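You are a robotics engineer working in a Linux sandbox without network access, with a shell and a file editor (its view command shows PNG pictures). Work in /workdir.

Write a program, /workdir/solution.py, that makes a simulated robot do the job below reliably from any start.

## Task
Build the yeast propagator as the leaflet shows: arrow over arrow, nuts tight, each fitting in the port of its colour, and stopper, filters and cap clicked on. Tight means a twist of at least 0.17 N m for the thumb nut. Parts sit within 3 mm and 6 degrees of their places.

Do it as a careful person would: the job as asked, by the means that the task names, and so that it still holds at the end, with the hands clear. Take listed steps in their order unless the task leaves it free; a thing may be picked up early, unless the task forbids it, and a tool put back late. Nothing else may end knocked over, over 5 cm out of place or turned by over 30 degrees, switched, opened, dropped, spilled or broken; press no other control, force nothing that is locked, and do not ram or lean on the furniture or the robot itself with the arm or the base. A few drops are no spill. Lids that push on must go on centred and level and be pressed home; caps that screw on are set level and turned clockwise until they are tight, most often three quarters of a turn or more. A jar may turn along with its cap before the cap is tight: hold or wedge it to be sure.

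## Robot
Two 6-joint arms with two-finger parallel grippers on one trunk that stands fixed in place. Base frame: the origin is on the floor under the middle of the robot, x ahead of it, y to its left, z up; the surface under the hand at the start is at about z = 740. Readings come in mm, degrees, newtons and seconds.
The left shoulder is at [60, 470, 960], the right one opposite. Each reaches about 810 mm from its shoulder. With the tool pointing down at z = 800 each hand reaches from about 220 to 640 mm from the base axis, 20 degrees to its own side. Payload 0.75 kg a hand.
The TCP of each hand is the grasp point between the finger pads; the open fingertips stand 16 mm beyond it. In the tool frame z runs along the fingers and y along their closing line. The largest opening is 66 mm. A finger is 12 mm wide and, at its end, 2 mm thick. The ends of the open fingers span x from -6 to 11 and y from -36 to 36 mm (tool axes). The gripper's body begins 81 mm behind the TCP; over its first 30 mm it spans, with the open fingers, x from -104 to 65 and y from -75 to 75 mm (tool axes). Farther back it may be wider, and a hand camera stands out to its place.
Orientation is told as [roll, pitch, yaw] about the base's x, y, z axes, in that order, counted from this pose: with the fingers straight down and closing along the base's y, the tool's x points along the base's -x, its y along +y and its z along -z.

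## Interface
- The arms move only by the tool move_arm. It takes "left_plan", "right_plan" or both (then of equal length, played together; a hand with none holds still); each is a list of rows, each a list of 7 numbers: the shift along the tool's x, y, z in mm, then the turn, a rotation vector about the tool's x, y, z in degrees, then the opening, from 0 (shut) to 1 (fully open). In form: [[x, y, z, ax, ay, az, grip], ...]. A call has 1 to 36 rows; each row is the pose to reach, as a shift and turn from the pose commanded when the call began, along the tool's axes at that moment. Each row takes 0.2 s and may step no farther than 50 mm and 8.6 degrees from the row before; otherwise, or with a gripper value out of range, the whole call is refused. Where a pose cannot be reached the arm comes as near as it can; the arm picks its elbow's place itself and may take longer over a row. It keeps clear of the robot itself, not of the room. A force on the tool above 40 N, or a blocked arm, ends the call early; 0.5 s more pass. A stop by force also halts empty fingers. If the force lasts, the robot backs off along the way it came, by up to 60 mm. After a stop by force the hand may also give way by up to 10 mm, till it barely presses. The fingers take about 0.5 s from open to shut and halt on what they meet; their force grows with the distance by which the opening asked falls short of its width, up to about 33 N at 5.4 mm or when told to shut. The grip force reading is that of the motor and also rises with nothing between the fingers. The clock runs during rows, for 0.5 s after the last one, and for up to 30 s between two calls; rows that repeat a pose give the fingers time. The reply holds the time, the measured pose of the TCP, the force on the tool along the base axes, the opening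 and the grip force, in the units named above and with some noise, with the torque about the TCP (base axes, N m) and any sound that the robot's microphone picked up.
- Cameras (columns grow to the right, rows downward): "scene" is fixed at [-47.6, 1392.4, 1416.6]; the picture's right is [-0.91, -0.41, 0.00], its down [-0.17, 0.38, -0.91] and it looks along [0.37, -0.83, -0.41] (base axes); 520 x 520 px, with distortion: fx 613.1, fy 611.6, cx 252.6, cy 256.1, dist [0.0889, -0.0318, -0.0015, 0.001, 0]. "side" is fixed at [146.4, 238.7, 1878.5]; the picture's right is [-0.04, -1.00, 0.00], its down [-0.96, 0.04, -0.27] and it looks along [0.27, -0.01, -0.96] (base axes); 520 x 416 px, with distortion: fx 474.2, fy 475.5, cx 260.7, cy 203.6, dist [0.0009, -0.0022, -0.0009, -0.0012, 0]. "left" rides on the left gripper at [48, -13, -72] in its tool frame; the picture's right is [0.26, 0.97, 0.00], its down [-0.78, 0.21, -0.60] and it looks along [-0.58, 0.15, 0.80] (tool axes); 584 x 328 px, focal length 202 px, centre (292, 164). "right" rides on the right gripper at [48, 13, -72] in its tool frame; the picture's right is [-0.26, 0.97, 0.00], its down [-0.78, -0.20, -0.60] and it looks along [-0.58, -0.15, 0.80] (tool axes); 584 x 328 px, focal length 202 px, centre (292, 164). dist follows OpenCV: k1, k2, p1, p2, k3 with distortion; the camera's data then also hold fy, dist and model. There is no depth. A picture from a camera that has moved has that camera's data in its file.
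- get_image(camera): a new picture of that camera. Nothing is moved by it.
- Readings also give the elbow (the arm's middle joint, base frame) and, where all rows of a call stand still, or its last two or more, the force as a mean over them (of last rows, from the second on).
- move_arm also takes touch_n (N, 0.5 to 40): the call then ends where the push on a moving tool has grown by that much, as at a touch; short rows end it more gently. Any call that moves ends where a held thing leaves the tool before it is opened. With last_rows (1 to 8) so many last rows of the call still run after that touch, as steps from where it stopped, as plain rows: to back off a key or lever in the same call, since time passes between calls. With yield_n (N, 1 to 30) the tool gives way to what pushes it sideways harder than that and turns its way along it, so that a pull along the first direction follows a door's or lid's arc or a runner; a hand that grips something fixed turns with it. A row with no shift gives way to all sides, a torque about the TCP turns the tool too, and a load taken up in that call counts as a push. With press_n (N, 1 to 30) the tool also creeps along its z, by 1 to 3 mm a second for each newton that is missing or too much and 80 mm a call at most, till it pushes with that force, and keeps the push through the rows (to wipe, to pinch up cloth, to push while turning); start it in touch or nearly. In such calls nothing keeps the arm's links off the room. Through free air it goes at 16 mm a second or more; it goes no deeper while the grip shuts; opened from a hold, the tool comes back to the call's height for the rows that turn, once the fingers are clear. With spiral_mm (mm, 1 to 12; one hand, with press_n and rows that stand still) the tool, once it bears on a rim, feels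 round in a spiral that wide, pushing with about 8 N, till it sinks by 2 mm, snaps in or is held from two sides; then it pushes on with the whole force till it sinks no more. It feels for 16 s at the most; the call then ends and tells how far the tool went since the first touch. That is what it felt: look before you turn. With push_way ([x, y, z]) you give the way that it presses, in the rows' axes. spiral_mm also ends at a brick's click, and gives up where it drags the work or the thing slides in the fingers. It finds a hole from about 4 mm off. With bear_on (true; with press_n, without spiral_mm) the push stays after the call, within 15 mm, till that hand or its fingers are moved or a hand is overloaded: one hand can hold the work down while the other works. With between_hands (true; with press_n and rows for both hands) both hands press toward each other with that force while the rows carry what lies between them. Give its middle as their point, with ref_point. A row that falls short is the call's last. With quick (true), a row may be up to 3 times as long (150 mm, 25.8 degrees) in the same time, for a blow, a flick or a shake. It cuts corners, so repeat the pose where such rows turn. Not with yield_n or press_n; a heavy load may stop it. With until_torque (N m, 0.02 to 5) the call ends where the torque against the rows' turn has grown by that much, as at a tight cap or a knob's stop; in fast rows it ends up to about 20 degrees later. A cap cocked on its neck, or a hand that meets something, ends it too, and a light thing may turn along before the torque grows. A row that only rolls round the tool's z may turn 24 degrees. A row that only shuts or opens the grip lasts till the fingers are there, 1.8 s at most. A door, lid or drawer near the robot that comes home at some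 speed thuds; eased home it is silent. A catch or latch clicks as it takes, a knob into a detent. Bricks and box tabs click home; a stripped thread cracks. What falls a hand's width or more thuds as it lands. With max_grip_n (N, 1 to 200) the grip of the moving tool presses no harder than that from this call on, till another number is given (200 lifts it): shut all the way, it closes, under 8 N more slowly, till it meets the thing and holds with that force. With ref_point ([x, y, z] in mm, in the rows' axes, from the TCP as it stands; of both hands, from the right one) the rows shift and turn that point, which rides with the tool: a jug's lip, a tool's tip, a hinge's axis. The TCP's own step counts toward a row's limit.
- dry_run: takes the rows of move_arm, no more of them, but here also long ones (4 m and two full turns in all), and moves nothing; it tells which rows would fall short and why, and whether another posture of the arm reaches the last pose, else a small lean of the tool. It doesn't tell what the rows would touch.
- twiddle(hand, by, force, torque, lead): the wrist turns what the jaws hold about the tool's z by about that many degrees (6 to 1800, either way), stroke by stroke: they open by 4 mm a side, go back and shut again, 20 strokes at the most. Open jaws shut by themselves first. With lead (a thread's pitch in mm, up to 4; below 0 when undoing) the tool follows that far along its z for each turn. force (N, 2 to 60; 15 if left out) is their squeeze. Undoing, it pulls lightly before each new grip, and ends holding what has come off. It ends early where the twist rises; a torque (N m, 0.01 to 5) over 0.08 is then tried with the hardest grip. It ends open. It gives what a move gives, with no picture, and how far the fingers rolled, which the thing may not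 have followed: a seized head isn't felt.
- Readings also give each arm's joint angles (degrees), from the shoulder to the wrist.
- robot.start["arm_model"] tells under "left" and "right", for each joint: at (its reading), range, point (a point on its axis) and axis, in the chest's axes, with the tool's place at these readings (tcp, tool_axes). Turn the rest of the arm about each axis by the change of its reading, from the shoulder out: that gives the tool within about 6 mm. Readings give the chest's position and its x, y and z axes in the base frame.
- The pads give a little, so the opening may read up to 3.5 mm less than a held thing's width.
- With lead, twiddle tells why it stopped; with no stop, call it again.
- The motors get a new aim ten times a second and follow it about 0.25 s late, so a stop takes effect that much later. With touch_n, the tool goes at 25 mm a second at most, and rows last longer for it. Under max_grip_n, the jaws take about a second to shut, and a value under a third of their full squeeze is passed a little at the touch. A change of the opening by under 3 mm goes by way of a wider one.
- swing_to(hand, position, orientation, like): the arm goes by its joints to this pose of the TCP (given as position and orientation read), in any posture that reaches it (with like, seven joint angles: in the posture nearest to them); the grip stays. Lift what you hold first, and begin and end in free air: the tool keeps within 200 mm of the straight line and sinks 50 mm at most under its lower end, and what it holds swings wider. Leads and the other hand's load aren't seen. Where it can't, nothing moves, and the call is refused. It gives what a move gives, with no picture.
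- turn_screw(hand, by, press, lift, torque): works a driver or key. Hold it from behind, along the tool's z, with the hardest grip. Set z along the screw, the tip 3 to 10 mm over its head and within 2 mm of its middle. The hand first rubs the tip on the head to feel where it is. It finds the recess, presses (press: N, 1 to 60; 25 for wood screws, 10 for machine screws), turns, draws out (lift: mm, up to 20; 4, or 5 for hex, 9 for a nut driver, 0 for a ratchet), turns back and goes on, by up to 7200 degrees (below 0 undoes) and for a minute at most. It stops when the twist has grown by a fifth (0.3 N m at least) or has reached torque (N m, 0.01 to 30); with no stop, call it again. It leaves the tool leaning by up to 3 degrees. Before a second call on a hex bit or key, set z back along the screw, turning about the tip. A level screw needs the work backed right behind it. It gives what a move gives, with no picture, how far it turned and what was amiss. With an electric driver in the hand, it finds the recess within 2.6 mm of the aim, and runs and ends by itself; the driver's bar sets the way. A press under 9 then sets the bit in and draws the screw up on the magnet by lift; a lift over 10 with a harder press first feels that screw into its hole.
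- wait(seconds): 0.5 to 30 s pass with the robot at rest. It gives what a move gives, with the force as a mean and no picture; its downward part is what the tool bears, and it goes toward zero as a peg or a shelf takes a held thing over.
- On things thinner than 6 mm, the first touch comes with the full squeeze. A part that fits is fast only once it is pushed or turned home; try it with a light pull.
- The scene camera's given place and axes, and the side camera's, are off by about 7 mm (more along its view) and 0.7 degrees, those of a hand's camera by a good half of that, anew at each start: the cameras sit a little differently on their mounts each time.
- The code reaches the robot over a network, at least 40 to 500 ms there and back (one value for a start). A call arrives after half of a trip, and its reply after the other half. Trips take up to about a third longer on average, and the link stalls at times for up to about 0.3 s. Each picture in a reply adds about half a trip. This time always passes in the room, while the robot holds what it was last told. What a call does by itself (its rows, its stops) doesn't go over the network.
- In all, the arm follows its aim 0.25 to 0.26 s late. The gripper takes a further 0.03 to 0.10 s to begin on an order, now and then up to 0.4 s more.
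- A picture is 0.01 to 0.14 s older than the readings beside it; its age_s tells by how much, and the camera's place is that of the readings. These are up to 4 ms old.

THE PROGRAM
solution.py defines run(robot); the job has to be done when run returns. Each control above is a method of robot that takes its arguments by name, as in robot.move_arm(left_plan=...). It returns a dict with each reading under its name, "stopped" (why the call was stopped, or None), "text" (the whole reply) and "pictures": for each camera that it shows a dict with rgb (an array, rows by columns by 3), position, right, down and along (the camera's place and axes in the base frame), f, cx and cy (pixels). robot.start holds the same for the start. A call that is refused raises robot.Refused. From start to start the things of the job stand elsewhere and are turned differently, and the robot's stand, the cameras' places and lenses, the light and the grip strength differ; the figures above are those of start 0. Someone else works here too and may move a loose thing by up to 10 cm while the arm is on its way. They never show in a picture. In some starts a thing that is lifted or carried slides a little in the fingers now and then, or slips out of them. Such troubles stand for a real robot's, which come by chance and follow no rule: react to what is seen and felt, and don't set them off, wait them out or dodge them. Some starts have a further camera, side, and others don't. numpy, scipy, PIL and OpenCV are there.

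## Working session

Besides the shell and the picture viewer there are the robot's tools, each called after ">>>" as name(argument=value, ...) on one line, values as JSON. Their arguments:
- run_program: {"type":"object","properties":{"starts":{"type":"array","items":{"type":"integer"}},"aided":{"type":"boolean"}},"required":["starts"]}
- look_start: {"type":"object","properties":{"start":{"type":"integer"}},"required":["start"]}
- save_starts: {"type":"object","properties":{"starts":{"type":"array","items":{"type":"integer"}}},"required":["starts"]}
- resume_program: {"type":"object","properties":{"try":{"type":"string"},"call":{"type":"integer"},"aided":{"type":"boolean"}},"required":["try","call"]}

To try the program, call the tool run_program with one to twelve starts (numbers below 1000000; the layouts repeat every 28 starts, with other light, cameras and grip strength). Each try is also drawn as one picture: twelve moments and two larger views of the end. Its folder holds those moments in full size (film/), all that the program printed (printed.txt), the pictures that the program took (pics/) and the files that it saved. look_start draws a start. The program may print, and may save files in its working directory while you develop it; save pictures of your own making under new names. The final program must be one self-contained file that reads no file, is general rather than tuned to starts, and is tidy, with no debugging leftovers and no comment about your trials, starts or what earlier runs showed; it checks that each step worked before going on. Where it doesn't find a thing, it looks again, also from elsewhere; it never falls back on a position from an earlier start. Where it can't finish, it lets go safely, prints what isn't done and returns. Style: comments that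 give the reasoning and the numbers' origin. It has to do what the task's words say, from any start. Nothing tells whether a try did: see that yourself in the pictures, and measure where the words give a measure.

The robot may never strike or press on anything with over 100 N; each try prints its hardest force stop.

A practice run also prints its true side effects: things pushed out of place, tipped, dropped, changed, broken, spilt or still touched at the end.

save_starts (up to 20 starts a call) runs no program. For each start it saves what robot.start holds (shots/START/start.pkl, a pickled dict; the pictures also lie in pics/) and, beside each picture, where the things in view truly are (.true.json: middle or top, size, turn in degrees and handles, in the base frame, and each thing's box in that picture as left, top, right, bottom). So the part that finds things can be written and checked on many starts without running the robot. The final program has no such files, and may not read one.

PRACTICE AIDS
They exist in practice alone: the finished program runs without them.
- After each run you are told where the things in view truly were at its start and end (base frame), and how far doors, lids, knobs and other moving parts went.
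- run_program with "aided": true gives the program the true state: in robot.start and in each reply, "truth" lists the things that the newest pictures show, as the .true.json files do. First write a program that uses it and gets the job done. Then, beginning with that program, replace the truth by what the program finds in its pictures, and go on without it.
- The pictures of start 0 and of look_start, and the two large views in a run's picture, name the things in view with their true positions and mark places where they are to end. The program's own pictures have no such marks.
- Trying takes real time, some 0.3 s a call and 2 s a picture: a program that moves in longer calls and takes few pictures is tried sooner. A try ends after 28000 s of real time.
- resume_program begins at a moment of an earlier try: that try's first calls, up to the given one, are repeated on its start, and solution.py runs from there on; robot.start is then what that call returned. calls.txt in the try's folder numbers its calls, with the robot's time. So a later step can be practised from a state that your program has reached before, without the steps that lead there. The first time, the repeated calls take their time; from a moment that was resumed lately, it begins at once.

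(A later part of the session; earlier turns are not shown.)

```bash
cd /workdir; for s in 41 45 52 53 55 57 58 62; do echo "== $s"; grep -hE "DROP|RESULT|FAILED|HELD|MOUNTED|TROUBLE|Traceback|Error" runs/045_start$s/log.txt | sed -E "s/TROUBLE Trouble//; s/\[ *([0-9]+)\.[0-9]* +(-?[0-9]+)\.[0-9]* +([0-9]+)\.[0-9]* *\]/\1,\2,\3/" | cut -c1-100 | awk '{k=$0; sub(/^ *[0-9]+ /,"",k); if(k==p){n++} else {if(n)print "     x" n+1; n=0; print} p=k}'; done
```

```text
== 41
 187 DROP stopper 372,30,881
 241 ('the left arm was stopped: out of reach')
     x3
 287 ('the stopper is not where it was')
 361 RESULT stopper True
 362 HELD 0.90
 384 MOUNTED stopper
 396 DROP cap 363,-22,860
 499 ('the cap does not get to the left hand')
     x6
1027 FAILED cap the cap does not get to the left hand
1027 PRINT FAILED cap the cap does not get to the left hand
1031 RESULT cap None
1044 DROP air filter 364,44,814
1150 ('the air filter does not get to the left hand')
     x6
1654 FAILED air filter the air filter does not get to the left hand
1654 PRINT FAILED air filter the air filter does not get to the left hand
1658 RESULT air filter None
1672 DROP air pipe 389,10,817
1720 RESULT air pipe True
1721 DROP air pipe 405,15,846
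1781 RESULT air pipe True
1810 MOUNTED air pipe
1825 DROP acidity probe 410,-32,881
1870 RESULT acidity probe True
1871 DROP acidity probe 356,5,888
1972 RESULT acidity probe True
2003 MOUNTED acidity probe
== 45
  46 ('the vessel is not where it was')
 210 DROP exhaust filter 375,13,809
 316 ('the exhaust filter does not get to the left hand')
     x6
 854 FAILED exhaust filter the exhaust filter does not get to the left hand
 854 PRINT FAILED exhaust filter the exhaust filter does not get to the left hand
 858 RESULT exhaust filter None
 868 DROP stopper 413,128,834
 913 ('the stopper is not where it was')
1022 ('the stopper does not get to the left hand')
     x5
1421 FAILED stopper the stopper does not get to the left hand
1421 PRINT FAILED stopper the stopper does not get to the left hand
1425 RESULT stopper None
1439 DROP cap 397,69,821
1471 ('the left arm was stopped: stopped (left hand): the force on the tool passed its limit at 40 N
     x6
1549 FAILED cap the left arm was stopped: stopped (left hand): the force on the tool passed its limi
1549 PRINT FAILED cap the left arm was stopped: stopped (left hand): the force on the tool passed it
1551 RESULT cap None
1564 DROP air pipe 388,93,901
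1638 RESULT air pipe True
1639 DROP air pipe 374,94,823
1705 RESULT air pipe True
1738 MOUNTED air pipe
1758 DROP oxygen probe 399,69,832
1833 RESULT oxygen probe True
1838 DROP oxygen probe 344,10,805
1907 RESULT oxygen probe True
1940 MOUNTED oxygen probe
== 52
 190 DROP cap 357,73,814
 237 ('the cap is not where it was')
 363 ('the cap does not get to the left hand')
     x5
 757 FAILED cap the cap does not get to the left hand
 757 PRINT FAILED cap the cap does not get to the left hand
 762 RESULT cap None
 772 DROP air filter 346,30,847
 820 ('the air filter is nowhere to be seen')
     x6
1044 FAILED air filter the air filter is nowhere to be seen
1044 PRINT FAILED air filter the air filter is nowhere to be seen
1045 RESULT air filter None
1059 DROP nut 1 362,25,858
1148 RESULT nut 1 True
1149 HELD 0.80
1171 DROP condenser 385,133,902
1237 RESULT condenser True
1238 DROP condenser 359,39,883
1348 RESULT condenser True
1371 MOUNTED condenser
1387 DROP sample pipe 345,54,842
1449 RESULT sample pipe True
1450 DROP sample pipe 344,90,865
1501 ('the sample pipe is nowhere to be seen')
     x6
1746 FAILED sample pipe the sample pipe is nowhere to be seen
1746 PRINT FAILED sample pipe the sample pipe is nowhere to be seen
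1747 RESULT sample pipe None
== 53
 197 DROP air filter 344,-57,879
 302 ('the air filter does not get to the left hand')
     x6
 808 FAILED air filter the air filter does not get to the left hand
 808 PRINT FAILED air filter the air filter does not get to the left hand
 812 RESULT air filter None
 822 DROP nut 1 353,84,847
 862 ('the left arm was stopped: out of reach')
 878 RESULT nut 1 True
 879 HELD 0.79
 898 DROP cap 350,15,857
 914 ('the left arm finds no free way')
     x6
 931 FAILED cap the left arm finds no free way
 931 PRINT FAILED cap the left arm finds no free way
 931 RESULT cap None
 946 DROP temperature probe 372,76,816
1012 RESULT temperature probe True
1013 DROP temperature probe 400,41,854
1037 ('the left arm was stopped: stopped in row 2 (left hand): the force on the tool passed its limi
1054 ('the left arm was stopped: stopped (left hand): the force on the tool passed its limit at 40 N
     x2
1129 RESULT temperature probe True
1150 MOUNTED temperature probe
1170 DROP oxygen probe 399,55,821
1194 RESULT oxygen probe True
1195 DROP oxygen probe 397,70,847
1248 ('the oxygen probe is not where it was')
     x4
1457 ('the oxygen probe is nowhere to be seen')
     x2
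1506 FAILED oxygen probe the oxygen probe is nowhere to be seen
1506 PRINT FAILED oxygen probe the oxygen probe is nowhere to be seen
1507 RESULT oxygen probe None
== 55
 161 ('the left arm was stopped: stopped in row 10 (left hand): the held thing left the tool; the co
 205 ('the left hand does not get to its place')
 238 DROP stopper 368,-65,853
 331 RESULT stopper True
 332 HELD 0.89
 352 MOUNTED stopper
 368 DROP exhaust filter 377,-1,864
 470 ('the exhaust filter does not get to the left hand')
     x6
 942 FAILED exhaust filter the exhaust filter does not get to the left hand
 942 PRINT FAILED exhaust filter the exhaust filter does not get to the left hand
 946 RESULT exhaust filter None
 958 DROP air filter 374,66,870
1006 ('the air filter is not where it was')
     x2
1185 ('the air filter does not get to the left hand')
1202 ('the air filter is not where it was')
1303 ('the air filter does not get to the left hand')
1319 ('the air filter is not where it was')
1319 FAILED air filter the air filter is not where it was
1319 PRINT FAILED air filter the air filter is not where it was
1320 RESULT air filter None
1335 DROP temperature probe 342,50,902
1358 RESULT temperature probe True
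1359 DROP temperature probe 345,5,809
1405 RESULT temperature probe True
1434 MOUNTED temperature probe
1451 DROP sample pipe 409,53,887
1522 RESULT sample pipe True
1523 DROP sample pipe 361,57,883
1576 ('the sample pipe is nowhere to be seen')
     x6
1821 FAILED sample pipe the sample pipe is nowhere to be seen
1821 PRINT FAILED sample pipe the sample pipe is nowhere to be seen
1822 RESULT sample pipe None
== 57
 185 DROP nut 1 404,120,830
 243 RESULT nut 1 True
 244 HELD 0.82
 265 DROP cap 392,38,881
 298 ('the left hand does not get to its place')
     x2
 330 ('the left arm was stopped: stopped (left hand): the force on the tool passed its limit at 40 N
     x4
 379 FAILED cap the left arm was stopped: stopped (left hand): the force on the tool passed its limi
 379 PRINT FAILED cap the left arm was stopped: stopped (left hand): the force on the tool passed it
 380 RESULT cap None
 390 DROP stopper 487,186,842
 406 ('the stopper is nowhere to be seen')
 511 ('the left arm was stopped: stopped in row 1 (left hand): the force on the tool passed its limi
 527 ('the stopper is not where it was')
 575 ('the left arm was stopped: stopped in row 7 (left hand): the held thing left the tool; the com
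 594 ('the left arm finds no free way')
     x2
 597 FAILED stopper the left arm finds no free way
 597 PRINT FAILED stopper the left arm finds no free way
 597 RESULT stopper None
 614 DROP temperature probe 416,57,919
 645 ('the left arm was stopped: stopped in row 1 (left hand): the held thing left the tool; the com
 706 RESULT temperature probe True
 707 DROP temperature probe 348,56,840
 774 RESULT temperature probe True
 802 MOUNTED temperature probe
 821 DROP sample pipe 415,217,923
 886 RESULT sample pipe True
 887 DROP sample pipe 418,47,825
 951 RESULT sample pipe True
 974 MOUNTED sample pipe
== 58
 193 DROP cap 396,99,826
 294 ('the cap does not get to the left hand')
     x4
 644 ('the cap is not where it was')
 758 ('the cap does not get to the left hand')
 758 FAILED cap the cap does not get to the left hand
 758 PRINT FAILED cap the cap does not get to the left hand
 762 RESULT cap None
 776 DROP air filter 436,64,884
 891 ('the air filter does not get to the left hand')
     x6
1405 FAILED air filter the air filter does not get to the left hand
1405 PRINT FAILED air filter the air filter does not get to the left hand
1409 RESULT air filter None
1419 DROP nut 1 379,-28,850
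1444 RESULT nut 1 True
1445 HELD 0.76
1467 DROP temperature probe 371,89,825
1498 ('the left arm was stopped: stopped in row 2 (left hand): the force on the tool passed its limi
1517 ('the left arm was stopped: stopped (left hand): the force on the tool passed its limit at 40 N
     x5
1575 FAILED temperature probe the left arm was stopped: stopped (left hand): the force on the tool p
1575 PRINT FAILED temperature probe the left arm was stopped: stopped (left hand): the force on the 
1577 RESULT temperature probe None
1592 DROP acidity probe 347,69,898
1659 RESULT acidity probe True
1660 DROP acidity probe 375,-17,800
1709 RESULT acidity probe True
1733 MOUNTED acidity probe
== 62
 211 DROP nut 1 346,12,881
 290 RESULT nut 1 True
 291 HELD 0.75
 310 DROP cap 343,-46,892
 419 ('the cap does not get to the left hand')
     x6
 914 FAILED cap the cap does not get to the left hand
 914 PRINT FAILED cap the cap does not get to the left hand
 919 RESULT cap None
 931 DROP air filter 391,40,885
1031 ('the air filter does not get to the left hand')
     x6
1527 FAILED air filter the air filter does not get to the left hand
1527 PRINT FAILED air filter the air filter does not get to the left hand
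1531 RESULT air filter None
1544 DROP condenser 401,132,863
1596 RESULT condenser True
1597 DROP condenser 360,43,873
1684 RESULT condenser True
1706 MOUNTED condenser
1717 DROP acidity probe 383,7,937
1785 RESULT acidity probe True
1786 DROP acidity probe 349,17,810
1842 RESULT acidity probe True
1863 MOUNTED acidity probe
```

```bash
cd /workdir; F='grep -E "choose|closed|seat|TROUBLE|look|locate|TEXT|REFUSED"'; for x in "41 396 450" "45 210 270" "53 197 260" "45 868 1000"; do set -- $x; echo "== $x"; W=130 ./lg 045_start$1 $2 $3 | grep -E "choose|closed|seat|TROUBLE|TEXT|REFUSED" | head -24; done
```

```text
== 41 396 450
 397 TEXT move_arm heard: thud
 412 choose left cap [inf inf inf inf inf]
 412 choose left cap [2.65 1.11]
 412 choose right cap [.97]
 419 closed right cap 14.8 23.0 at [-.44 -.76 -.87]
 421 seat cap .12
 430 choose left cap [inf inf inf inf inf]
 430 choose left cap [.12]
 430 choose right cap [.23]
 441 closed left cap 15.1 23.2 at [-1.07 1.07 -.57]
 443 seat cap .07
== 45 210 270
 229 choose lying left exhaust filter 21 20.63
 229 choose lying right exhaust filter 21 1.83
 238 closed right exhaust filter 36.3 33.5 at [.32 .09 -.86]
 240 seat exhaust filter .13
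 249 choose left exhaust filter [inf inf inf inf inf]
 249 choose left exhaust filter [.04]
 249 choose right exhaust filter [13.09 1.24]
 258 closed left exhaust filter 36.3 33.5 at [-.7 .2 -.72]
 260 seat exhaust filter .02
 268 choose left exhaust filter [inf inf inf inf inf]
 269 choose left exhaust filter [.04]
 269 choose right exhaust filter [12.36 1.24]
== 53 197 260
 198 TEXT move_arm heard: thud
 213 choose lying left air filter 21 17.27
 213 choose lying right air filter 21 3.46
 220 closed right air filter 28.7 32.7 at [.12 -.66 -.05]
 222 seat air filter .64
 231 choose left air filter [inf inf inf inf inf]
 231 choose left air filter [.12]
 231 choose right air filter [.23]
 242 closed left air filter 28.4 32.9 at [.82 -.53 -.17]
 244 seat air filter .07
 252 choose left air filter [inf inf inf inf inf]
 253 choose left air filter [.12]
 253 choose right air filter [.24]
 260 closed left air filter 28.5 33.3 at [-.41 -1.05 -.33]
== 45 868 1000
 885 choose lying left stopper 20 18.14
 885 choose lying right stopper 20 inf
 898 closed left stopper 16.3 32.9 at [1.22 1.54 1.78]
 900 seat stopper 6.54
 909 choose lying left stopper 20 19.29
 909 choose lying right stopper 20 16.64
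 913 TROUBLE Trouble('the stopper is not where it was')
 929 choose lying left stopper 20 19.35
 929 choose lying right stopper 20 16.89
 938 closed right stopper 16.5 32.6 at [.29 1.95 1.]
 940 seat stopper .27
 949 choose lying left stopper 20 19.3
 949 choose lying right stopper 20 16.61
 958 closed right stopper 16.4 32.5 at [-1.63 -.36 -2.17]
 960 seat stopper .3
 969 choose lying left stopper 20 19.3
 969 choose lying right stopper 20 16.62
 980 closed right stopper 16.5 32.7 at [.32 -.96 -.71]
 982 seat stopper .29
 991 choose lying left stopper 20 19.31
 991 choose lying right stopper 20 16.62
```

```bash
cd /workdir; for x in "45 1452 1473" "57 280 332" "58 1480 1518" "53 1028 1038" "41 205 242" "53 905 916"; do set -- $x; echo "== $x"; W=170 ./lg 045_start$1 $2 $3 | grep -vE "locate|CHECK" | sed -E 's/ run .*//' | tail -${N:-13}; done
```

```text
== 45 1452 1473
1460 l off [2.13 -2.33 1.03] F [-.2 .0 1.7]
1461 moved cap .52 .74 [-1.68 1.34 .] [. . .39]
1461 look l stopper:0.02 cap:0.74
1461 travel left 0 8 10
1462 l off [1.36 -.86 -2.08] F [6.3 -5.0 -4.3]
1463 look l cap:0.67
1465 down left off [.07 .3 2.91] [.45 -.04 .47] F [3.7 -3.1 12.3]
1467 down left off [1.11 -1.1 3.05] [-.51 -.21 .19] F [4.2 -5.6 16.5]
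1469 down left off [-.11 -1.33 2.93] [-.19 -.11 .17] F [4.0 -4.2 18.1]
1471 TEXT swing_to stopped (left hand): the force on the tool passed its limit at 40 N (the readings are from after the stop); the commanded pose is now the measured one
1471 TROUBLE Trouble('the left arm was stopped: stopped (left hand): the force on the tool passed its limit at 40 N (the readings are from after the stop); the commanded 
1471 PRINT the left arm was stopped: stopped (left hand): the force on the tool passed its limit at 40 N (the readings are from after the stop); the commanded pose is now
1473 l off [2.34 -1.88 9.46] F [.6 -.7 -3.3]
== 57 280 332
 322 choose lying left cap 13 14.47
 322 choose lying right cap 13 17.35
 322 travel left 1173.87 20 18
 323 l off [-2.63 3.01 -17.38] F [-.1 -.1 2.5]
 324 look l exhaust filter:0.17 cap:0.76
 324 travel left 0 6 8
 325 l off [-1.25 1.95 -12.33] F [-5.2 4.3 2.4]
 326 look l cap:0.58
 328 down left off [.19 -.66 2.37] [-.32 .09 .2] F [-1.4 3.3 17.5]
 330 TEXT swing_to stopped (left hand): the force on the tool passed its limit at 40 N (the readings are from after the stop); the commanded pose is now the measured one
 330 TROUBLE Trouble('the left arm was stopped: stopped (left hand): the force on the tool passed its limit at 40 N (the readings are from after the stop); the commanded 
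 330 PRINT the left arm was stopped: stopped (left hand): the force on the tool passed its limit at 40 N (the readings are from after the stop); the commanded pose is now
 332 l off [2.22 -1.8 11.] F [2.3 -1.7 -3.1]
== 58 1480 1518
1503 travel left 0 20 29
1504 l off [2.29 -1.52 6.49] F [1.8 -.4 3.2]
1505 look l temperature probe:0.9
1505 travel left 0 9 11
1506 l off [2.51 -.32 3.75] F [-2.9 2.3 2.1]
1507 look l temperature probe:0.92
1509 down left off [-.77 -1.25 2.47] [.28 .31 -.08] F [-2.4 2.6 15.5]
1511 down left off [.36 -1.01 2.72] [-.27 -.13 -.52] F [-3.5 4.2 19.9]
1513 down left off [.48 -.78 2.95] [-.28 -.24 .1] F [-3.7 6.1 22.3]
1515 down left off [-.19 -1.46 2.71] [.11 -.1 -.22] F [-5.4 6.4 27.0]
1517 TEXT swing_to stopped (left hand): the force on the tool passed its limit at 40 N (the readings are from after the stop); the commanded pose is now the measured one
1517 TROUBLE Trouble('the left arm was stopped: stopped (left hand): the force on the tool passed its limit at 40 N (the readings are from after the stop); the commanded 
1517 PRINT the left arm was stopped: stopped (left hand): the force on the tool passed its limit at 40 N (the readings are from after the stop); the commanded pose is now
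== 53 1028 1038
1028 look l temperature probe:0.85 air filter:0.24
1030 down left off [-1.17 -1.18 2.01] [-.22 -.14 -.24] F [1.9 -1.7 13.0]
1032 down left off [.37 -.16 1.99] [.03 -.01 -.01] F [-2.3 3.0 14.3]
1034 down left off [.2 -.52 1.94] [-.04 .12 .19] F [-.7 -1.4 14.4]
1036 down left off [-.4 -.86 1.78] [-.05 -.17 -.21] F [-2.0 1.7 16.8]
1037 TEXT move_arm stopped in row 2 (left hand): the force on the tool passed its limit at 40 N (the readings are from after the stop); the commanded pose is now the meas
1037 TROUBLE Trouble('the left arm was stopped: stopped in row 2 (left hand): the force on the tool passed its limit at 40 N (the readings are from after the stop); the c
1037 PRINT the left arm was stopped: stopped in row 2 (left hand): the force on the tool passed its limit at 40 N (the readings are from after the stop); the commanded po
== 41 205 242
 235 l off [.69 -.73 .86] F [3.7 .9 1.9]
 235 choose lying left stopper 20 18.84
 235 choose lying right stopper 20 21.67
 235 travel left 0 20 32
 236 l off [-2.42 -.15 -1.21] F [-2.4 6.7 -.2]
 237 look l stopper:0.52
 237 travel left 0 7 9
 238 l off [-.79 -1.45 .09] F [1.0 -1.4 1.9]
 239 look l stopper:0.7
 240 REFUSED swing_to it found no way there; nothing moved
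 241 TEXT move_arm left hand out of reach, approached as far as the arm can: row 5 (row 5: the arm would meet the robot's body; short by 4.0 mm and 1.0 degrees)
 241 TROUBLE Trouble('the left arm was stopped: out of reach')
 241 PRINT the left arm was stopped: out of reach; trying again
== 53 905 916
 908 r off [1.09 -.77 -.4] F [3.8 6.4 -2.2]
 909 travel right 0 20 43
 910 r off [.78 1.35 .6] F [2.3 5.4 -1.9]
 911 travel right 0 20 50
 912 r off [-.46 1.02 .93] F [-4.4 -4.2 .6]
 913 travel right 0 20 50
 914 r off [-1.28 -.38 .2] F [3.6 2.2 1.3]
 914 choose lying left cap 13 6.09
 914 choose lying right cap 13 16.52
 914 travel left 1173.87 3 -8
 914 TROUBLE Trouble('the left arm finds no free way')
 914 PRINT the left arm finds no free way; trying again
 916 l off [.12 .05 -.5] F [-2.9 -.9 -4.2]
```

```bash
cd /workdir && ls src && wc -l src/*.py && cat src/h_hands.py
```

```text
a_geometry.py
b_shapes.py
c_estimate.py
d_eye.py
e_find.py
f_arm.py
g_rig.py
h_hands.py
i_job.py
   131 src/a_geometry.py
   155 src/b_shapes.py
   323 src/c_estimate.py
    62 src/d_eye.py
   345 src/e_find.py
   225 src/f_arm.py
   228 src/g_rig.py
   295 src/h_hands.py
   341 src/i_job.py
  2105 total


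# ---------------------------------------------------------------------------- handling parts

class Hold:
    """A way to hold an upright part: at a height on its axis, or on its rim at a radius, with the
    fingertips reaching depth beyond that point. width is the part's thickness there."""

    def __init__(self, height, depth, width, tilts, radius=0.0, rolling=False):
        self.height, self.depth, self.width, self.tilts, self.radius = height, depth, width, tilts, radius
        self.opening = width + 12
        # On the pads' middle line, or for rolling on the axis of the last joint.
        self.point = np.array([0 if rolling else 3.5 - 0.07 * depth, 0, 16 - depth])

    def tool(self, heading, tilt, side=1):
        """The tool's pose in the part's axes."""
        return hand(self.height * Z, heading, tilt) @ pose(side * self.radius * Y - self.point)


STEEP = (0, 10, 18, 25, 32)
FLAT = (40, 48)     # reach under the head plate, but are too flat to press a part home
HOLDS = {
    VESSEL: Hold(102, 18, 7, (0, 10), radius=65.5), CAGE: Hold(66, 16, 8, (0, 8, 15)),
    IMPELLER: Hold(23, 6.5, 18, (0, 8, 15)), GASKET: Hold(9, 6, 12, (0, 10), radius=63),
    PLATE: Hold(20, 10, 28, STEEP), NUT: Hold(17, 8, 25, STEEP), STOPPER: Hold(20, 6, 17.2, STEEP),
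    EXHAUST_FILTER: Hold(21, 8, 38, STEEP), AIR_FILTER: Hold(21, 8, 30, STEEP), CAP: Hold(13, 7, 16.4, STEEP),
    PROBE: Hold(115, 11, 17.8, STEEP[1:]), PIPE: Hold(113, 8, 17.8, STEEP[1:]), CONDENSER: Hold(62, 12, 26.4, STEEP[1:])}
# The grips by which a fitting gets from the rack to the left hand, by turns right and left. A head
# is too short for two good grips, so the hands first pass a slender fitting to and fro by its shaft.
CHAINS = {
    PROBE: (Hold(106, 6, 17.8, (75, 71, 65)), Hold(32, 7, 12, (62,)), Hold(70, 7, 12, (75,)), Hold(115, 11, 17.8, (28,))),
    PIPE: (Hold(107.5, 5, 17.8, (73, 70, 65)), Hold(30, 7, 6, (62,)), Hold(66, 7, 6, (75,)), Hold(113, 8, 17.8, (28,))),
    CONDENSER: (Hold(34, 10, 26.4, (72, 65)), Hold(62, 12, 26.4, (28,)))}

# The left hand's first grip of a fitting that it will pass on.
LEFT_FIRST = {PROBE: CHAINS[PROBE][0], PIPE: CHAINS[PIPE][0], CONDENSER: Hold(64, 10, 26.4, (72, 65))}


class Hands(Rig):
    """Picks parts up and puts them down, guided by the cameras."""

    def cost(self, arm, T, lift, width, points):
        """How awkward it is to come down to a tool pose from lift above it."""
        top = shifted(T, lift * Z)
        if not (arm.reaches(T) and arm.reaches(top)) or arm.meets_mount(T):
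            return np.inf
        gap = min(self.clearance(arm, shifted(T, h * Z), width, points) for h in (0, 25))
        (q, spare), (q_top, _) = arm.solve(T), arm.solve(top)
        # A straight elbow or wrist makes the arm imprecise.
        return (abs(wrap(heading_of(T) - arm.azimuth(T[:3, 3]))) / 40 + 6 * abs(T[2, 1]) + max(0, 9 - gap) ** 2 / 6
                + max(0, 45 - spare) ** 2 / 140 + max(0, 20 - min(abs(q[4]), abs(q_top[4]))) / 3)

    def choose(self, arm, thing, hold, lift, seat=None, drop=0, more_tilts=()):
        """The best tool pose in the part's axes for lifting it, and for bringing it down to a seat."""
        points = self.obstacles(arm, skip=[thing])
        headings = np.arange(-180, 180, 10)
        period = PERIODS.get(thing.shape, 10)
        options = []
        for tilt, side in itertools.product(hold.tilts + more_tilts, (1, -1) if hold.radius else (1,)):
            tools = [hold.tool(heading, tilt, side) for heading in headings]
            costs = np.array([self.cost(arm, thing.pose @ T, lift, hold.opening, points) for T in tools])
            if seat is not None and np.isfinite(costs).any():
                there = np.array([self.cost(arm, seat @ T, drop, hold.width + 8, points) for T in tools])
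                costs += np.min([np.roll(there, k // 10) for k in range(0, 360, period)], 0)
            penalty = abs(tilt - hold.tilts[0]) / 10
            options.append((costs.min() + penalty, tools[costs.argmin()]))
            if min(o[0] for o in options) < penalty + 1:
                break
        log('choose', arm.side, thing.name, [o[0] for o in options])  # DEBUG
        return min(options, key=lambda o: o[0])

    def choose_lying(self, arm, thing, hold):
        """The same for a part that lies. The fingers come from above, rolled a little round the part
        if need be, and only as deep as the table lets them."""
        angle, tilts = lean(thing.pose), {75: 0, 62: 0.5, 90: 0.5, 105: 1.5, 120: 3}    # with their penalties
        if thing.shape in SMALL:
            # Near the table the hand can lean by about 45 degrees either way, so a slanting grip
            # can turn a part to its next way to rest. Any other grip only brings it nearer.
            slant = (angle + (RESTS[thing.shape][0] if angle > 100 else 0)) / 2 + 3
            tilts = {slant: 0, slant + 4: 1, slant - 4: 1} | {angle + k: 15 for k in (-20, 0, 20, 40) if angle + k < 145}
        points, options = self.obstacles(arm, skip=[thing]), [(np.inf, None)]
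        tips = np.array([(x, side * (hold.opening / 2 + 2), 16) for x in (-1.3, 8.4) for side in (1, -1)])
        for tilt, roll in itertools.product(tilts, range(-30, 31, 10)):
            T = thing.pose @ hold.tool(roll, tilt)
            short = min(0, carry(T, tips)[:, 2].min() - TABLE) / T[2, 2]
            if hold.depth - short > 2.5:
                T = T @ pose(-short * Z)
                cost = self.cost(arm, T, 45, hold.opening, points) + 8 / (hold.depth - short) + tilts[tilt]
                options.append((cost, inverse(thing.pose) @ T))
        log('choose lying', arm.side, thing.name, hold.height, min(o[0] for o in options))  # DEBUG
        return min(options, key=lambda o: o[0])

    def close(self, arm, thing, hold):
        """Shuts the fingers, and hangs the part on the tool if they have met it."""
        arm.grip(0, rest=4)
        log('closed', arm.side, thing.name, arm.width, self.reply[arm.side + '_grasp_force'], 'at', carry(inverse(arm.pose) @ thing.pose, hold.height * Z) - hold.point)  # DEBUG
        if not hold.width - 4.5 < arm.width < hold.width + 1.5:
            if thing.parent is None:
                self.lose(thing)
            raise Trouble(f'the fingers closed to {arm.width} mm on the {thing.name}')
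        # The pads turn the part's axis square to their closing line and centre it between them.
        local = inverse(arm.pose) @ thing.pose
        point = carry(local, hold.height * Z)
        local = pose(turn=np.cross(Y, local[:3, 2]) * np.arcsin(local[1, 2]) / RAD) @ shifted(local, -point)
        point[1] = np.sign(point[1]) * hold.radius
        pads = arm.pose @ pose(hold.point)
        if thing.shape is VESSEL:   # it swings until its wall, 4 mm inside the flange, meets a fingertip
            local, point = spin(X, 10 * np.sign(point[1])) @ shifted(local, point - hold.point), hold.point
        thing.attach(arm.tool, spread(), arm.pose @ shifted(local, point))
        rim = hold.radius > 0
        thing.doubt(thing.about(pads, (2 if rim else 0.3, 1, 1 if rim else 0.3, 0.7, 0.5 if rim else 0.15, 0.7)))
        roll = np.diag(spread(yaw=5 * (thing.shape in PERIODS)))    # a round hub can roll between the pads
        thing.doubt(roll / 3)
        thing.play = np.hstack([thing.about(pads, (6 if rim else 0.5, 5, 2 if rim else 0.5, 3, 0.5, 4)), roll])
        arm.held, arm.hold, arm.firm = thing, hold, arm.width

    def take(self, arm, thing, hold, tool, lift):
        """Grips a part at a tool pose in its axes, and lifts it."""
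        arm.opening = hold.opening
        for back in (45, 0):
            above = shifted(thing.pose @ tool @ pose(-back * Z), 25 * Z)
            above = shifted(above, 45 * Z) if arm.meets_mount(above) else above
            self.travel(arm, self.raised(arm, above, above[2, 3]))
            # From close by, over 0.7 of a small part's edges match, and under 0.5 if it has fallen over.
            if self.look([arm], thing) < (0.52 if thing.shape in SMALL and not back else ABSENT):
                self.lose(thing.parent if thing.parent is self.parts['rack'] else thing)
                raise Trouble(f'the {thing.name} is not where it was')
        arm.settle(thing.pose @ tool, 1.2, 1.2)
        self.close(arm, thing, hold)
        arm.move(shifted(arm.pose, lift * Z), 15)
        self.look([arm], thing)

    def meeting_place(self, giver):
        """The giver's pose at a low place where both hands have room for all grips of a chain."""
        def merit(place):
            gaps = [30, thing.shape.gaps(carry(inverse(place), points)).min()]
            for (arm, hold, tool), back in itertools.product(grips, (0, 50)):
                T = place @ tool @ pose(-back * Z)
                gaps.append(self.clearance(arm, T, hold.opening, points) if arm.reaches(T, 30) else -99)
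            return min(gaps) - norm(place[:3, 3] - best) / 20

        thing, headings = giver.held, {self.right: 90, self.left: -90}
        chain, points, grip = CHAINS[thing.shape], self.surroundings(thing), inverse(thing.local)
        grip = spin(Z, headings[giver] - heading_of(grip)) @ grip
        grips = [(giver, giver.hold, grip)] + [(arm, hold, hold.tool(headings[arm], hold.tilts[0]))
                                               for arm, hold in zip(itertools.cycle(headings), chain)]
        best = np.array([340, 0, TABLE + 156 - chain[-2].height])
        places = [pose(best + by) for by in itertools.product((0, -40), (0, -40, -80), (0, 40, 80, 120))]
        return max(places, key=merit) @ grip

    def hand_over(self, giver):
        """Passes a fitting on to the next grip of its chain. The hands face each other, since their
        bodies would meet in any other pose."""
        thing, taker, chain = giver.held, self.other(giver), CHAINS[giver.held.shape]
        if taker is self.right:     # the highest grip on the shaft that is free
            hold = next(h for h in chain[-2::-1] if abs(h.height - giver.hold.height) > 20)
        else:
            hold = chain[1] if giver.hold is chain[0] else chain[-1]
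        goal = self.meeting_place(giver)
        log('meet', goal[:3, 3])  # DEBUG
        if norm((giver.pose - goal)[:3, 3]) > 15 or norm(turn_of(inverse(goal) @ giver.pose)) > 5:
            self.travel(giver, goal)
            giver.grip(0)       # rests the joints, which would otherwise creep on for some millimetres
            self.look([giver], thing)
        tool = hold.tool(heading_of(inverse(thing.local)) + 180, hold.tilts[0])
        for _ in range(6):      # keeps off the other fingers, should the part have slid in them
            if self.clearance(taker, thing.pose @ tool, hold.width, self.hull(giver)) < 3:
                tool = shifted(tool, 2 * Z)
        taker.opening, taker.passing = hold.opening, hold is not chain[-1]
        self.travel(taker, thing.pose @ tool @ pose(-32 * Z))
        self.look(self.both, thing)
        for _ in range(3):
            taker.settle(thing.pose @ tool, 1.6, 2.5)
            self.look(self.both, thing)
            if norm((taker.pose - thing.pose @ tool)[:3, 3]) < 3:
                break
        self.close(taker, thing, hold)
        giver.held = None
        giver.grip(giver.hold.opening + 6)
        giver.move(giver.pose @ pose(-50 * Z), 20)
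        self.look(self.both, thing)

    def watch(self, height):
        """Points the right camera at the stand from the side, to see a height above the table."""
        arm, centre = self.right, self.stand.pose[:3, 3]
        azimuth = arm.azimuth(centre)
        for away in range(160, 330, 10):
            T = hand(centre - polar(away, azimuth) + (height + 45) * Z, azimuth + 10, 50)
            if arm.reaches(T) and self.clearance(arm, T, OPEN, self.obstacles(arm)) > 40:
                break
        log('watch', away)  # DEBUG
        arm.opening = OPEN
        self.travel(arm, T)

    def turned_seat(self, arm, parent, seats, drop):
        """Of the poses in which the held part looks the same on one of the seats, the handiest."""
        thing, points = arm.held, self.obstacles(arm)
        seats = [seat @ spin(Z, yaw) for seat in seats for yaw in range(0, 360, PERIODS.get(thing.shape, 10))]
        costs = [self.cost(arm, parent.pose @ seat @ inverse(thing.local), drop, arm.width + 8, points) for seat in seats]
        log('seat', thing.name, min(costs))  # DEBUG
        if min(costs) > 60:
            raise Trouble(f'the {arm.side} hand cannot bring the {thing.name} to its place')
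        return seats[np.argmin(costs)]

    @staticmethod
    def over(arm, parent, seat, height):
        """The tool's pose that holds its part at a height over a seat."""
        return parent.pose @ shifted(seat, height * Z) @ inverse(arm.held.local)

    @staticmethod
    def offset(thing, parent, seat):
        """A part's pose relative to its seat."""
        return inverse(parent.pose @ seat) @ thing.pose

    def report(self, thing, parent, seat):  # DEBUG
        T = self.offset(thing, parent, seat); e = thing.effect(thing.pose[:3, 3]) - parent.effect(thing.pose[:3, 3])  # DEBUG
        log('OFFSET', thing.name, T[:3, 3], turn_of(T), 'sd', np.sqrt(np.diag(e @ self.world.cov @ e.T)), 'w', self.left.width)  # DEBUG

    def let_go(self, arm, parent, back):
        thing = arm.held
        arm.grip(HOLDS[thing.shape].width + 9, rest=2)
        thing.attach(parent, spread(1, 1, 1, 1))
        arm.held = None
        arm.move(shifted(arm.pose, back * Z), 15)

    def recover(self):
        """After a trouble: notes what has slipped, and lifts the hands straight up out of the way."""
        self.call('wait', seconds=0.5)
        for arm in self.both:
            if arm.held and arm.width < arm.firm - 3:
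                self.lose(arm.held)
                arm.held = None
            if not arm.held and not arm.opening:
                arm.grip(min(arm.width + 12, OPEN))
            self.rise(arm)

    def rise(self, arm):
        """Lifts a hand straight up until it is well clear, but not into the other hand."""
        start, points, other, path = arm.pose, self.obstacles(arm), self.hull(self.other(arm)), []
        gap = functools.partial(self.clearance, arm, width=arm.width, load=arm.held)
        for height in range(10, 140, 15):
            T = self.raised(arm, start, start[2, 3] + height)
            if gap(T, points=other) < min(15, gap(start, points=other) - 1):
                break
            path.append(T)
            if T[2, 3] > TABLE + 150 and gap(T, points=points) > 20:
                break
        if path:
            arm.fly(path)

    def persist(self, action, *arguments):
        """Does an action, and after a trouble goes on from the state that it has left."""
        for troubles in itertools.count():
            try:
                if troubles:
                    self.recover()
                return action(*arguments)
            except (Trouble, self.robot.Refused) as trouble:
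                log('TROUBLE', repr(trouble))  # DEBUG
                if troubles == 5:
                    raise
                print(f'{trouble}; trying again')

    def free_spot(self, thing):
        """A place on the table, clear of other things, that both hands reach."""
        points = self.surroundings(thing)
        spots = np.mgrid[290:400:15, -30:170:15, TABLE:TABLE + 1].reshape(3, -1).T
        gaps = np.array([norm(points[:, :2] - spot[:2], axis=1).min() for spot in spots])
        far = np.max([norm(spots - self.left.shoulder, axis=1), norm(spots - self.right.shoulder, axis=1) - 60], 0)
        return pose(spots[(gaps.clip(0, 65) - far / 5).argmax()])

    def set_down(self, arm):
        """Stands the held part on the table where both hands reach it. One that is slender, or held
        too far from its top, is laid down across the left arm, where that can take it at a slant."""
        thing, table = arm.held, Frame(World(), None, np.eye(4), spread())
        seats = [spot := self.free_spot(thing)]
        if thing.shape in (PROBE, PIPE) or thing.shape in RESTS and lean(thing.local) < 122:
            yaws = self.left.azimuth(spot[:3, 3]) + np.array([-60, 120, 150])
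            seats = [spot @ spin(Z, yaw) @ lying(thing.shape, RESTS[thing.shape][0]) for yaw in yaws]
        seat = self.turned_seat(arm, table, seats, 45)
        self.travel(arm, self.over(arm, table, seat, 25))
        self.look([arm], thing)
        arm.come_down(self.over(arm, table, seat, 6))
        arm.move(self.over(arm, table, seat, -1.5), 3, learn=False)
        self.let_go(arm, None, 45)
        thing.attach(None, spread(0, 1, 1, 0), placed(seat, (*thing.pose[:2, 3], seat[2, 3])))
        thing.play = spread(0, 3, 4, 0)
        self.look([arm], thing)

    def lower(self, arm):
        """The last resort: lowers the held part until it rests on whatever is below, and lets go."""
        height = carry(arm.held.pose, arm.held.shape.skin)[:, 2].min() - TABLE
        with contextlib.suppress(Trouble):      # the stop at the touch
            arm.move(shifted(arm.pose, -height * Z), 10, learn=False, touch_n=12)
        self.let_go(arm, None, 45)
```

```bash
cd /workdir && cat src/f_arm.py
```

```text
# ---------------------------------------------------------------------------- moving an arm

def eased(count):
    """Shares of a way, up to 1, whose steps are shorter at both ends."""
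    shares = np.linspace(0, 1, count + 1)[1:]
    return shares - 0.3 * np.sin(2 * np.pi * shares) / (2 * np.pi)


class Arm(Limb):
    """Moves the true tool. Every joint stays off its command by its sag and its friction, so the
    commands are worked out joint by joint, and the errors that remain are learnt."""
    STIFFNESS = np.array([43, 265, 227, 78, 37, 10.4]) * RAD    # N m a degree
    RUN_UP = np.array([0.8, 0.9, 0.9, 2, 2, 2])                 # a few times each joint's friction

    def __init__(self, rig, side):
        super().__init__(rig.world, side, rig.robot.start)
        self.rig = rig
        self.command = self.reading(rig.robot.start)
        self.opening = OPEN
        self.learnt = self.unloaded = np.zeros((2, 6))
        self.held = self.hold = None    # the part in the fingers, and how they hold it
        self.firm = 0.0                 # the opening at which they have met it
        self.passing = False            # whether they hold it only to pass it on

    @property
    def pose(self):
        return self.tool.pose

    def azimuth(self, point):
        return bearing(point - self.shoulder)

    def solve(self, T, roll=0.0):
        """The readings at which the true tool has the pose T, and the reach that is left over."""
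        q, spare = backward(inverse(self.base.pose) @ T @ inverse(self.tool.local), roll)
        return q - self.chain.offsets, spare

    def place(self, q):
        """The true tool's pose at readings q."""
        return self.base.pose @ forward(q + self.chain.offsets)[0] @ self.tool.local

    def nearby(self, T):
        """The readings for a pose in the wrist's present posture."""
        return self.solve(T, self.chain.q[3])[0]

    def reaches(self, T, spare=8):
        q, left = self.solve(T)
        return left > spare and (q > LOWEST).all() and (q < HIGHEST).all()

    def meets_mount(self, T):
        """Whether the robot would refuse a pose, since the gripper is too near the slab that it stands on."""
        if T[0, 3] > 420:
            return False
        read = shifted(forward(self.solve(T)[0])[0], self.shoulder)
        return any((carry(read, shape.skin)[:, ::2] < MOUNT).all(1).any() for shape in (PALM, LENS))

    def lag(self, q, way):
        """Reading less command, for joints that last rose (way 1), fell (-1) or shall rest (0)."""
        T, _, points = forward(q)
        out = polar(1 / 300, q[0])
        elbow = 0.62 * (points[3] - points[2]) @ out + 0.3 * (T[:3, 3] - points[3]) @ out
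        shoulder = points[2] @ out + elbow      # both in proportion to gravity's torque
        rising = self.learnt[0] + (-0.17, 0.03 + 0.15 * shoulder, 0.15 * elbow, -0.22, -0.17, -0.1)
        falling = self.learnt[1] + (0.17, 0.45 + 1.15 * shoulder, 1.5 * elbow, 0.22, 0.17, 0.15)
        return (rising + falling) / 2 + way * (rising - falling) / 2

    def strain(self, q, wrench, point):
        """By how much the commands must lead for a force (N) and torque (N m) at a point."""
        _, axes, points = forward(q + self.chain.offsets)
        levers = (point - carry(self.base.pose, points)) / 1000
        return (axes * (np.cross(levers, wrench[:3]) + wrench[3:])).sum(1) / self.STIFFNESS

    def call(self, name, **arguments):
        reply = self.rig.call(name, **arguments)
        if reply['stopped'] or 'out of reach' in reply['text']:
            self.command = self.reading(reply)      # the robot has dropped the rest of the call
            raise Trouble(f"the {self.side} arm was stopped: {reply['stopped'] or 'out of reach'}")
        return reply

    def learn(self, q, runs, rate):
        """Learns the lag of the joints that have just run some way, from how they miss q."""
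        miss = self.chain.q - q
        miss *= rate / max(1, abs(miss).max())
        self.learnt = (self.learnt + miss * np.array([runs > 0.6, runs < -0.6])).clip(-2, 2)

    def hop(self, q, rate=0.0):
        """Goes by the joints to the readings q, which ends twice as precisely as rows do. A joint
        with less than its friction to go would jump too far, so it is left resting."""
        runs = q - self.chain.q
        command = q - self.lag(q, np.sign(runs) * (abs(runs) > 0.25))
        former, self.command = self.command, shifted(forward(command)[0], self.shoulder)
        angles = Rotation.from_matrix((self.command @ DOWN)[:3, :3]).as_euler('xyz', degrees=True)
        try:
            self.call('swing_to', hand=self.side, position=self.command[:3, 3].tolist(),
                      orientation=angles.tolist(), like=(np.insert(q, 2, 0) * self.signs).tolist())
        except self.rig.robot.Refused:      # it is, close to the other hand
            self.command = former
            self.follow([self.place(q - runs * (1 - s)) for s in eased(5)])
        else:
            self.learn(q, runs, rate)

    def play(self, commands, **options):
        """Sends commands (joint angles) as rows, within the limits of a row and of a call."""
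        poses, former, pace = [], self.command, 3 if options.get('quick') else 1
        for q in commands:
            goal = shifted(forward(q)[0], self.shoulder)
            step = inverse(former) @ goal
            count = int(max(norm(step[:3, 3]) / 48, norm(turn_of(step)) / 8.2) / pace) + 1
            poses += [former @ pose(step[:3, 3] * k / count, turn_of(step) * k / count) for k in range(1, count + 1)]
            former = goal
        while poses:
            rows, back = [], inverse(self.command)
            while poses and len(rows) < 36 and norm(turn_of(back @ poses[0])) < 170:
                self.command = poses.pop(0)
                step = back @ self.command
                rows.append([*step[:3, 3].tolist(), *turn_of(step).tolist(), float(min(self.opening / OPEN, 1))])
            reply = self.call('move_arm', **{self.side + '_plan': rows}, **options)
        return reply

    def readings(self, path):
        """The readings along a path that begins near the tool."""
        q = self.chain.q
        return [q := self.solve(T, q[3] + self.chain.offsets[3])[0] for T in path]

    def follow(self, path, learn=True, rest=1, **options):
        """Takes the tool through the poses of a path, a row each."""
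        commands, former, last_way, runs = [], self.chain.q, None, np.zeros(6)
        for q in self.readings(path):
            way = np.sign(q - former) * (abs(q - former) > 0.03)
            if last_way is None:    # first takes up the friction, so that all joints set off together
                commands.append(former - self.lag(former, way))
            elif not way.any():
                way = last_way
            commands.append(q - self.lag(q, way))
            runs = np.where(runs * way < 0, 0, runs) + q - former
            former, last_way = q, way
        reply = self.play(commands + commands[-1:] * rest, **options)
        if norm((self.pose - path[-1])[:3, 3]) > 30:
            raise Trouble(f'the {self.side} arm fell short of its goal')
        self.learn(q, runs, 0.25 * learn)
        log('follow', self.side, path[-1][:3, 3], 'off', (self.pose - path[-1])[:3, 3], 'way', np.sign(runs).astype(int), 'miss', self.chain.q - q, 'F', reply[self.side + '_wrist_force'])  # DEBUG
        return reply

    def fly(self, path):
        """Follows a path in free air. Rows can get stuck where the wrist is straight, so there it hops."""
        readings = self.readings(path)
        bends = np.array([q[4] for q in [self.chain.q] + readings])
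        straight = (bends[:-1] * bends[1:] < 0) | (np.minimum(abs(bends[:-1]), abs(bends[1:])) < 5)
        for hops, stretch in itertools.groupby(range(len(path)), straight.__getitem__):
            if hops:
                for k in stretch:
                    self.hop(readings[k])
            else:
                self.follow([path[k] for k in stretch], rest=2)

    def line(self, start, goal, step=45.0):
        """Poses from start to goal, about step apart and closer at the ends. They turn with the
        waist, so that the arm reaches all of them if it reaches both ends."""
        waists = [self.azimuth(T[:3, 3]) for T in (start, goal)]
        a, b = (spin(Z, -w) @ shifted(T, -self.shoulder) for w, T in zip(waists, (start, goal)))
        turn = turn_of(inverse(a) @ b)
        length = max(norm(goal[:3, 3] - start[:3, 3]), 6 * norm(turn_of(inverse(start) @ goal)))
        shares = eased(int(1.3 * length / step) + 1)
        return [shifted(spin(Z, waists[0] + s * (waists[1] - waists[0]))
                        @ placed(a @ pose(turn=s * turn), a[:3, 3] + s * (b - a)[:3, 3]), self.shoulder) for s in shares]

    def arc(self, start, goal, step=45.0):
        """Like line, but with all joints turning evenly, which is safe where the wrist is straight."""
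        a = self.nearby(start)
        b = self.solve(goal, 0.3 * a[3])[0]     # the wrist flips only if that unwinds the forearm a good deal
        count = int(1.3 * max(norm(goal[:3, 3] - start[:3, 3]), 4 * abs(b - a).max()) / step) + 1
        return [self.place(a + s * (b - a)) for s in eased(count)]

    def move(self, goal, step=45.0, **options):
        return self.follow(self.line(self.pose, goal, step), **options)

    @property
    def foot(self):
        """The point that leads on the way down, in the tool's axes."""
        return self.held.local[:3, 3] if self.held else 10 * Z

    def come_down(self, goal):
        """Reaches a pose from about 15 mm above it. Every joint gets a run-up, so that all of them
        slide to the end with a known lag; their ways are chosen to keep the foot in line."""
        q = self.nearby(goal)
        _, axes, points = forward(q + self.chain.offsets)
        shifts = np.cross(axes, carry(goal, self.foot) - carry(self.base.pose, points)) * RAD
        # A degree of turn counts like a millimetre sideways, and the height matters less.
        effect, wanted = np.hstack([shifts * (1, 1, 0.4), axes]).T, np.array([0, 0, -15 * 0.4, 0, 0, 0])
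        options = []
        for way in np.array(list(itertools.product((1, -1), repeat=6))):
            more, miss = nnls(effect * way, wanted - effect @ (way * self.RUN_UP))
            options.append((miss, way * (self.RUN_UP + more)))
        runs = min(options, key=lambda option: option[0])[1]
        self.hop(q - runs, 0.3)
        self.hop(q, 0.65)
        log('down', self.side, 'off', (self.pose - goal)[:3, 3], turn_of(self.pose @ inverse(goal)), 'F', self.rig.reply[self.side + '_wrist_force'], 'run', runs, (runs @ shifts).round(1), (runs @ axes).round(1))  # DEBUG

    def settle(self, goal, across, along):
        """Comes down to a pose until the foot is there within so many mm."""
        for leeway in (1, 1, 1.3, 1.6, 2, 2.5):
            self.come_down(goal)
            off = carry(self.pose, self.foot) - carry(goal, self.foot)
            if norm(off[:2]) < across * leeway and abs(off[2]) < along * leeway:
                return
        raise Trouble(f'the {self.side} hand does not get to its place')

    def press(self, force, point):
        """Pushes down at a point from where the tool is, with a force (N) that grows row by row."""
        q = self.chain.q
        lead = self.strain(q, np.array([0, 0, -force, 0, 0, 0]), point)
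        shares = np.linspace(0, 1, int(force / 3) + 2).tolist() + [1]
        reply = self.play([q - self.lag(q, np.sign(lead)) + share * lead for share in shares])
        log('press', force, 'dq', self.chain.q - q, 'F', reply[self.side + '_wrist_force'], 'at', self.pose[:3, 3])  # DEBUG
        return reply

    def grip(self, opening, rest=3, **options):
        """Sets the opening (mm) while the joints rest in the middle of their friction."""
        self.opening, self.learnt = opening, self.unloaded      # the load is about to change
        q = self.chain.q
        return self.play([q - self.lag(q, 0)] * rest, **options)

    def snap(self):
        return self.view(self.rig.robot.get_image(camera=self.side)['pictures'][self.side])
```

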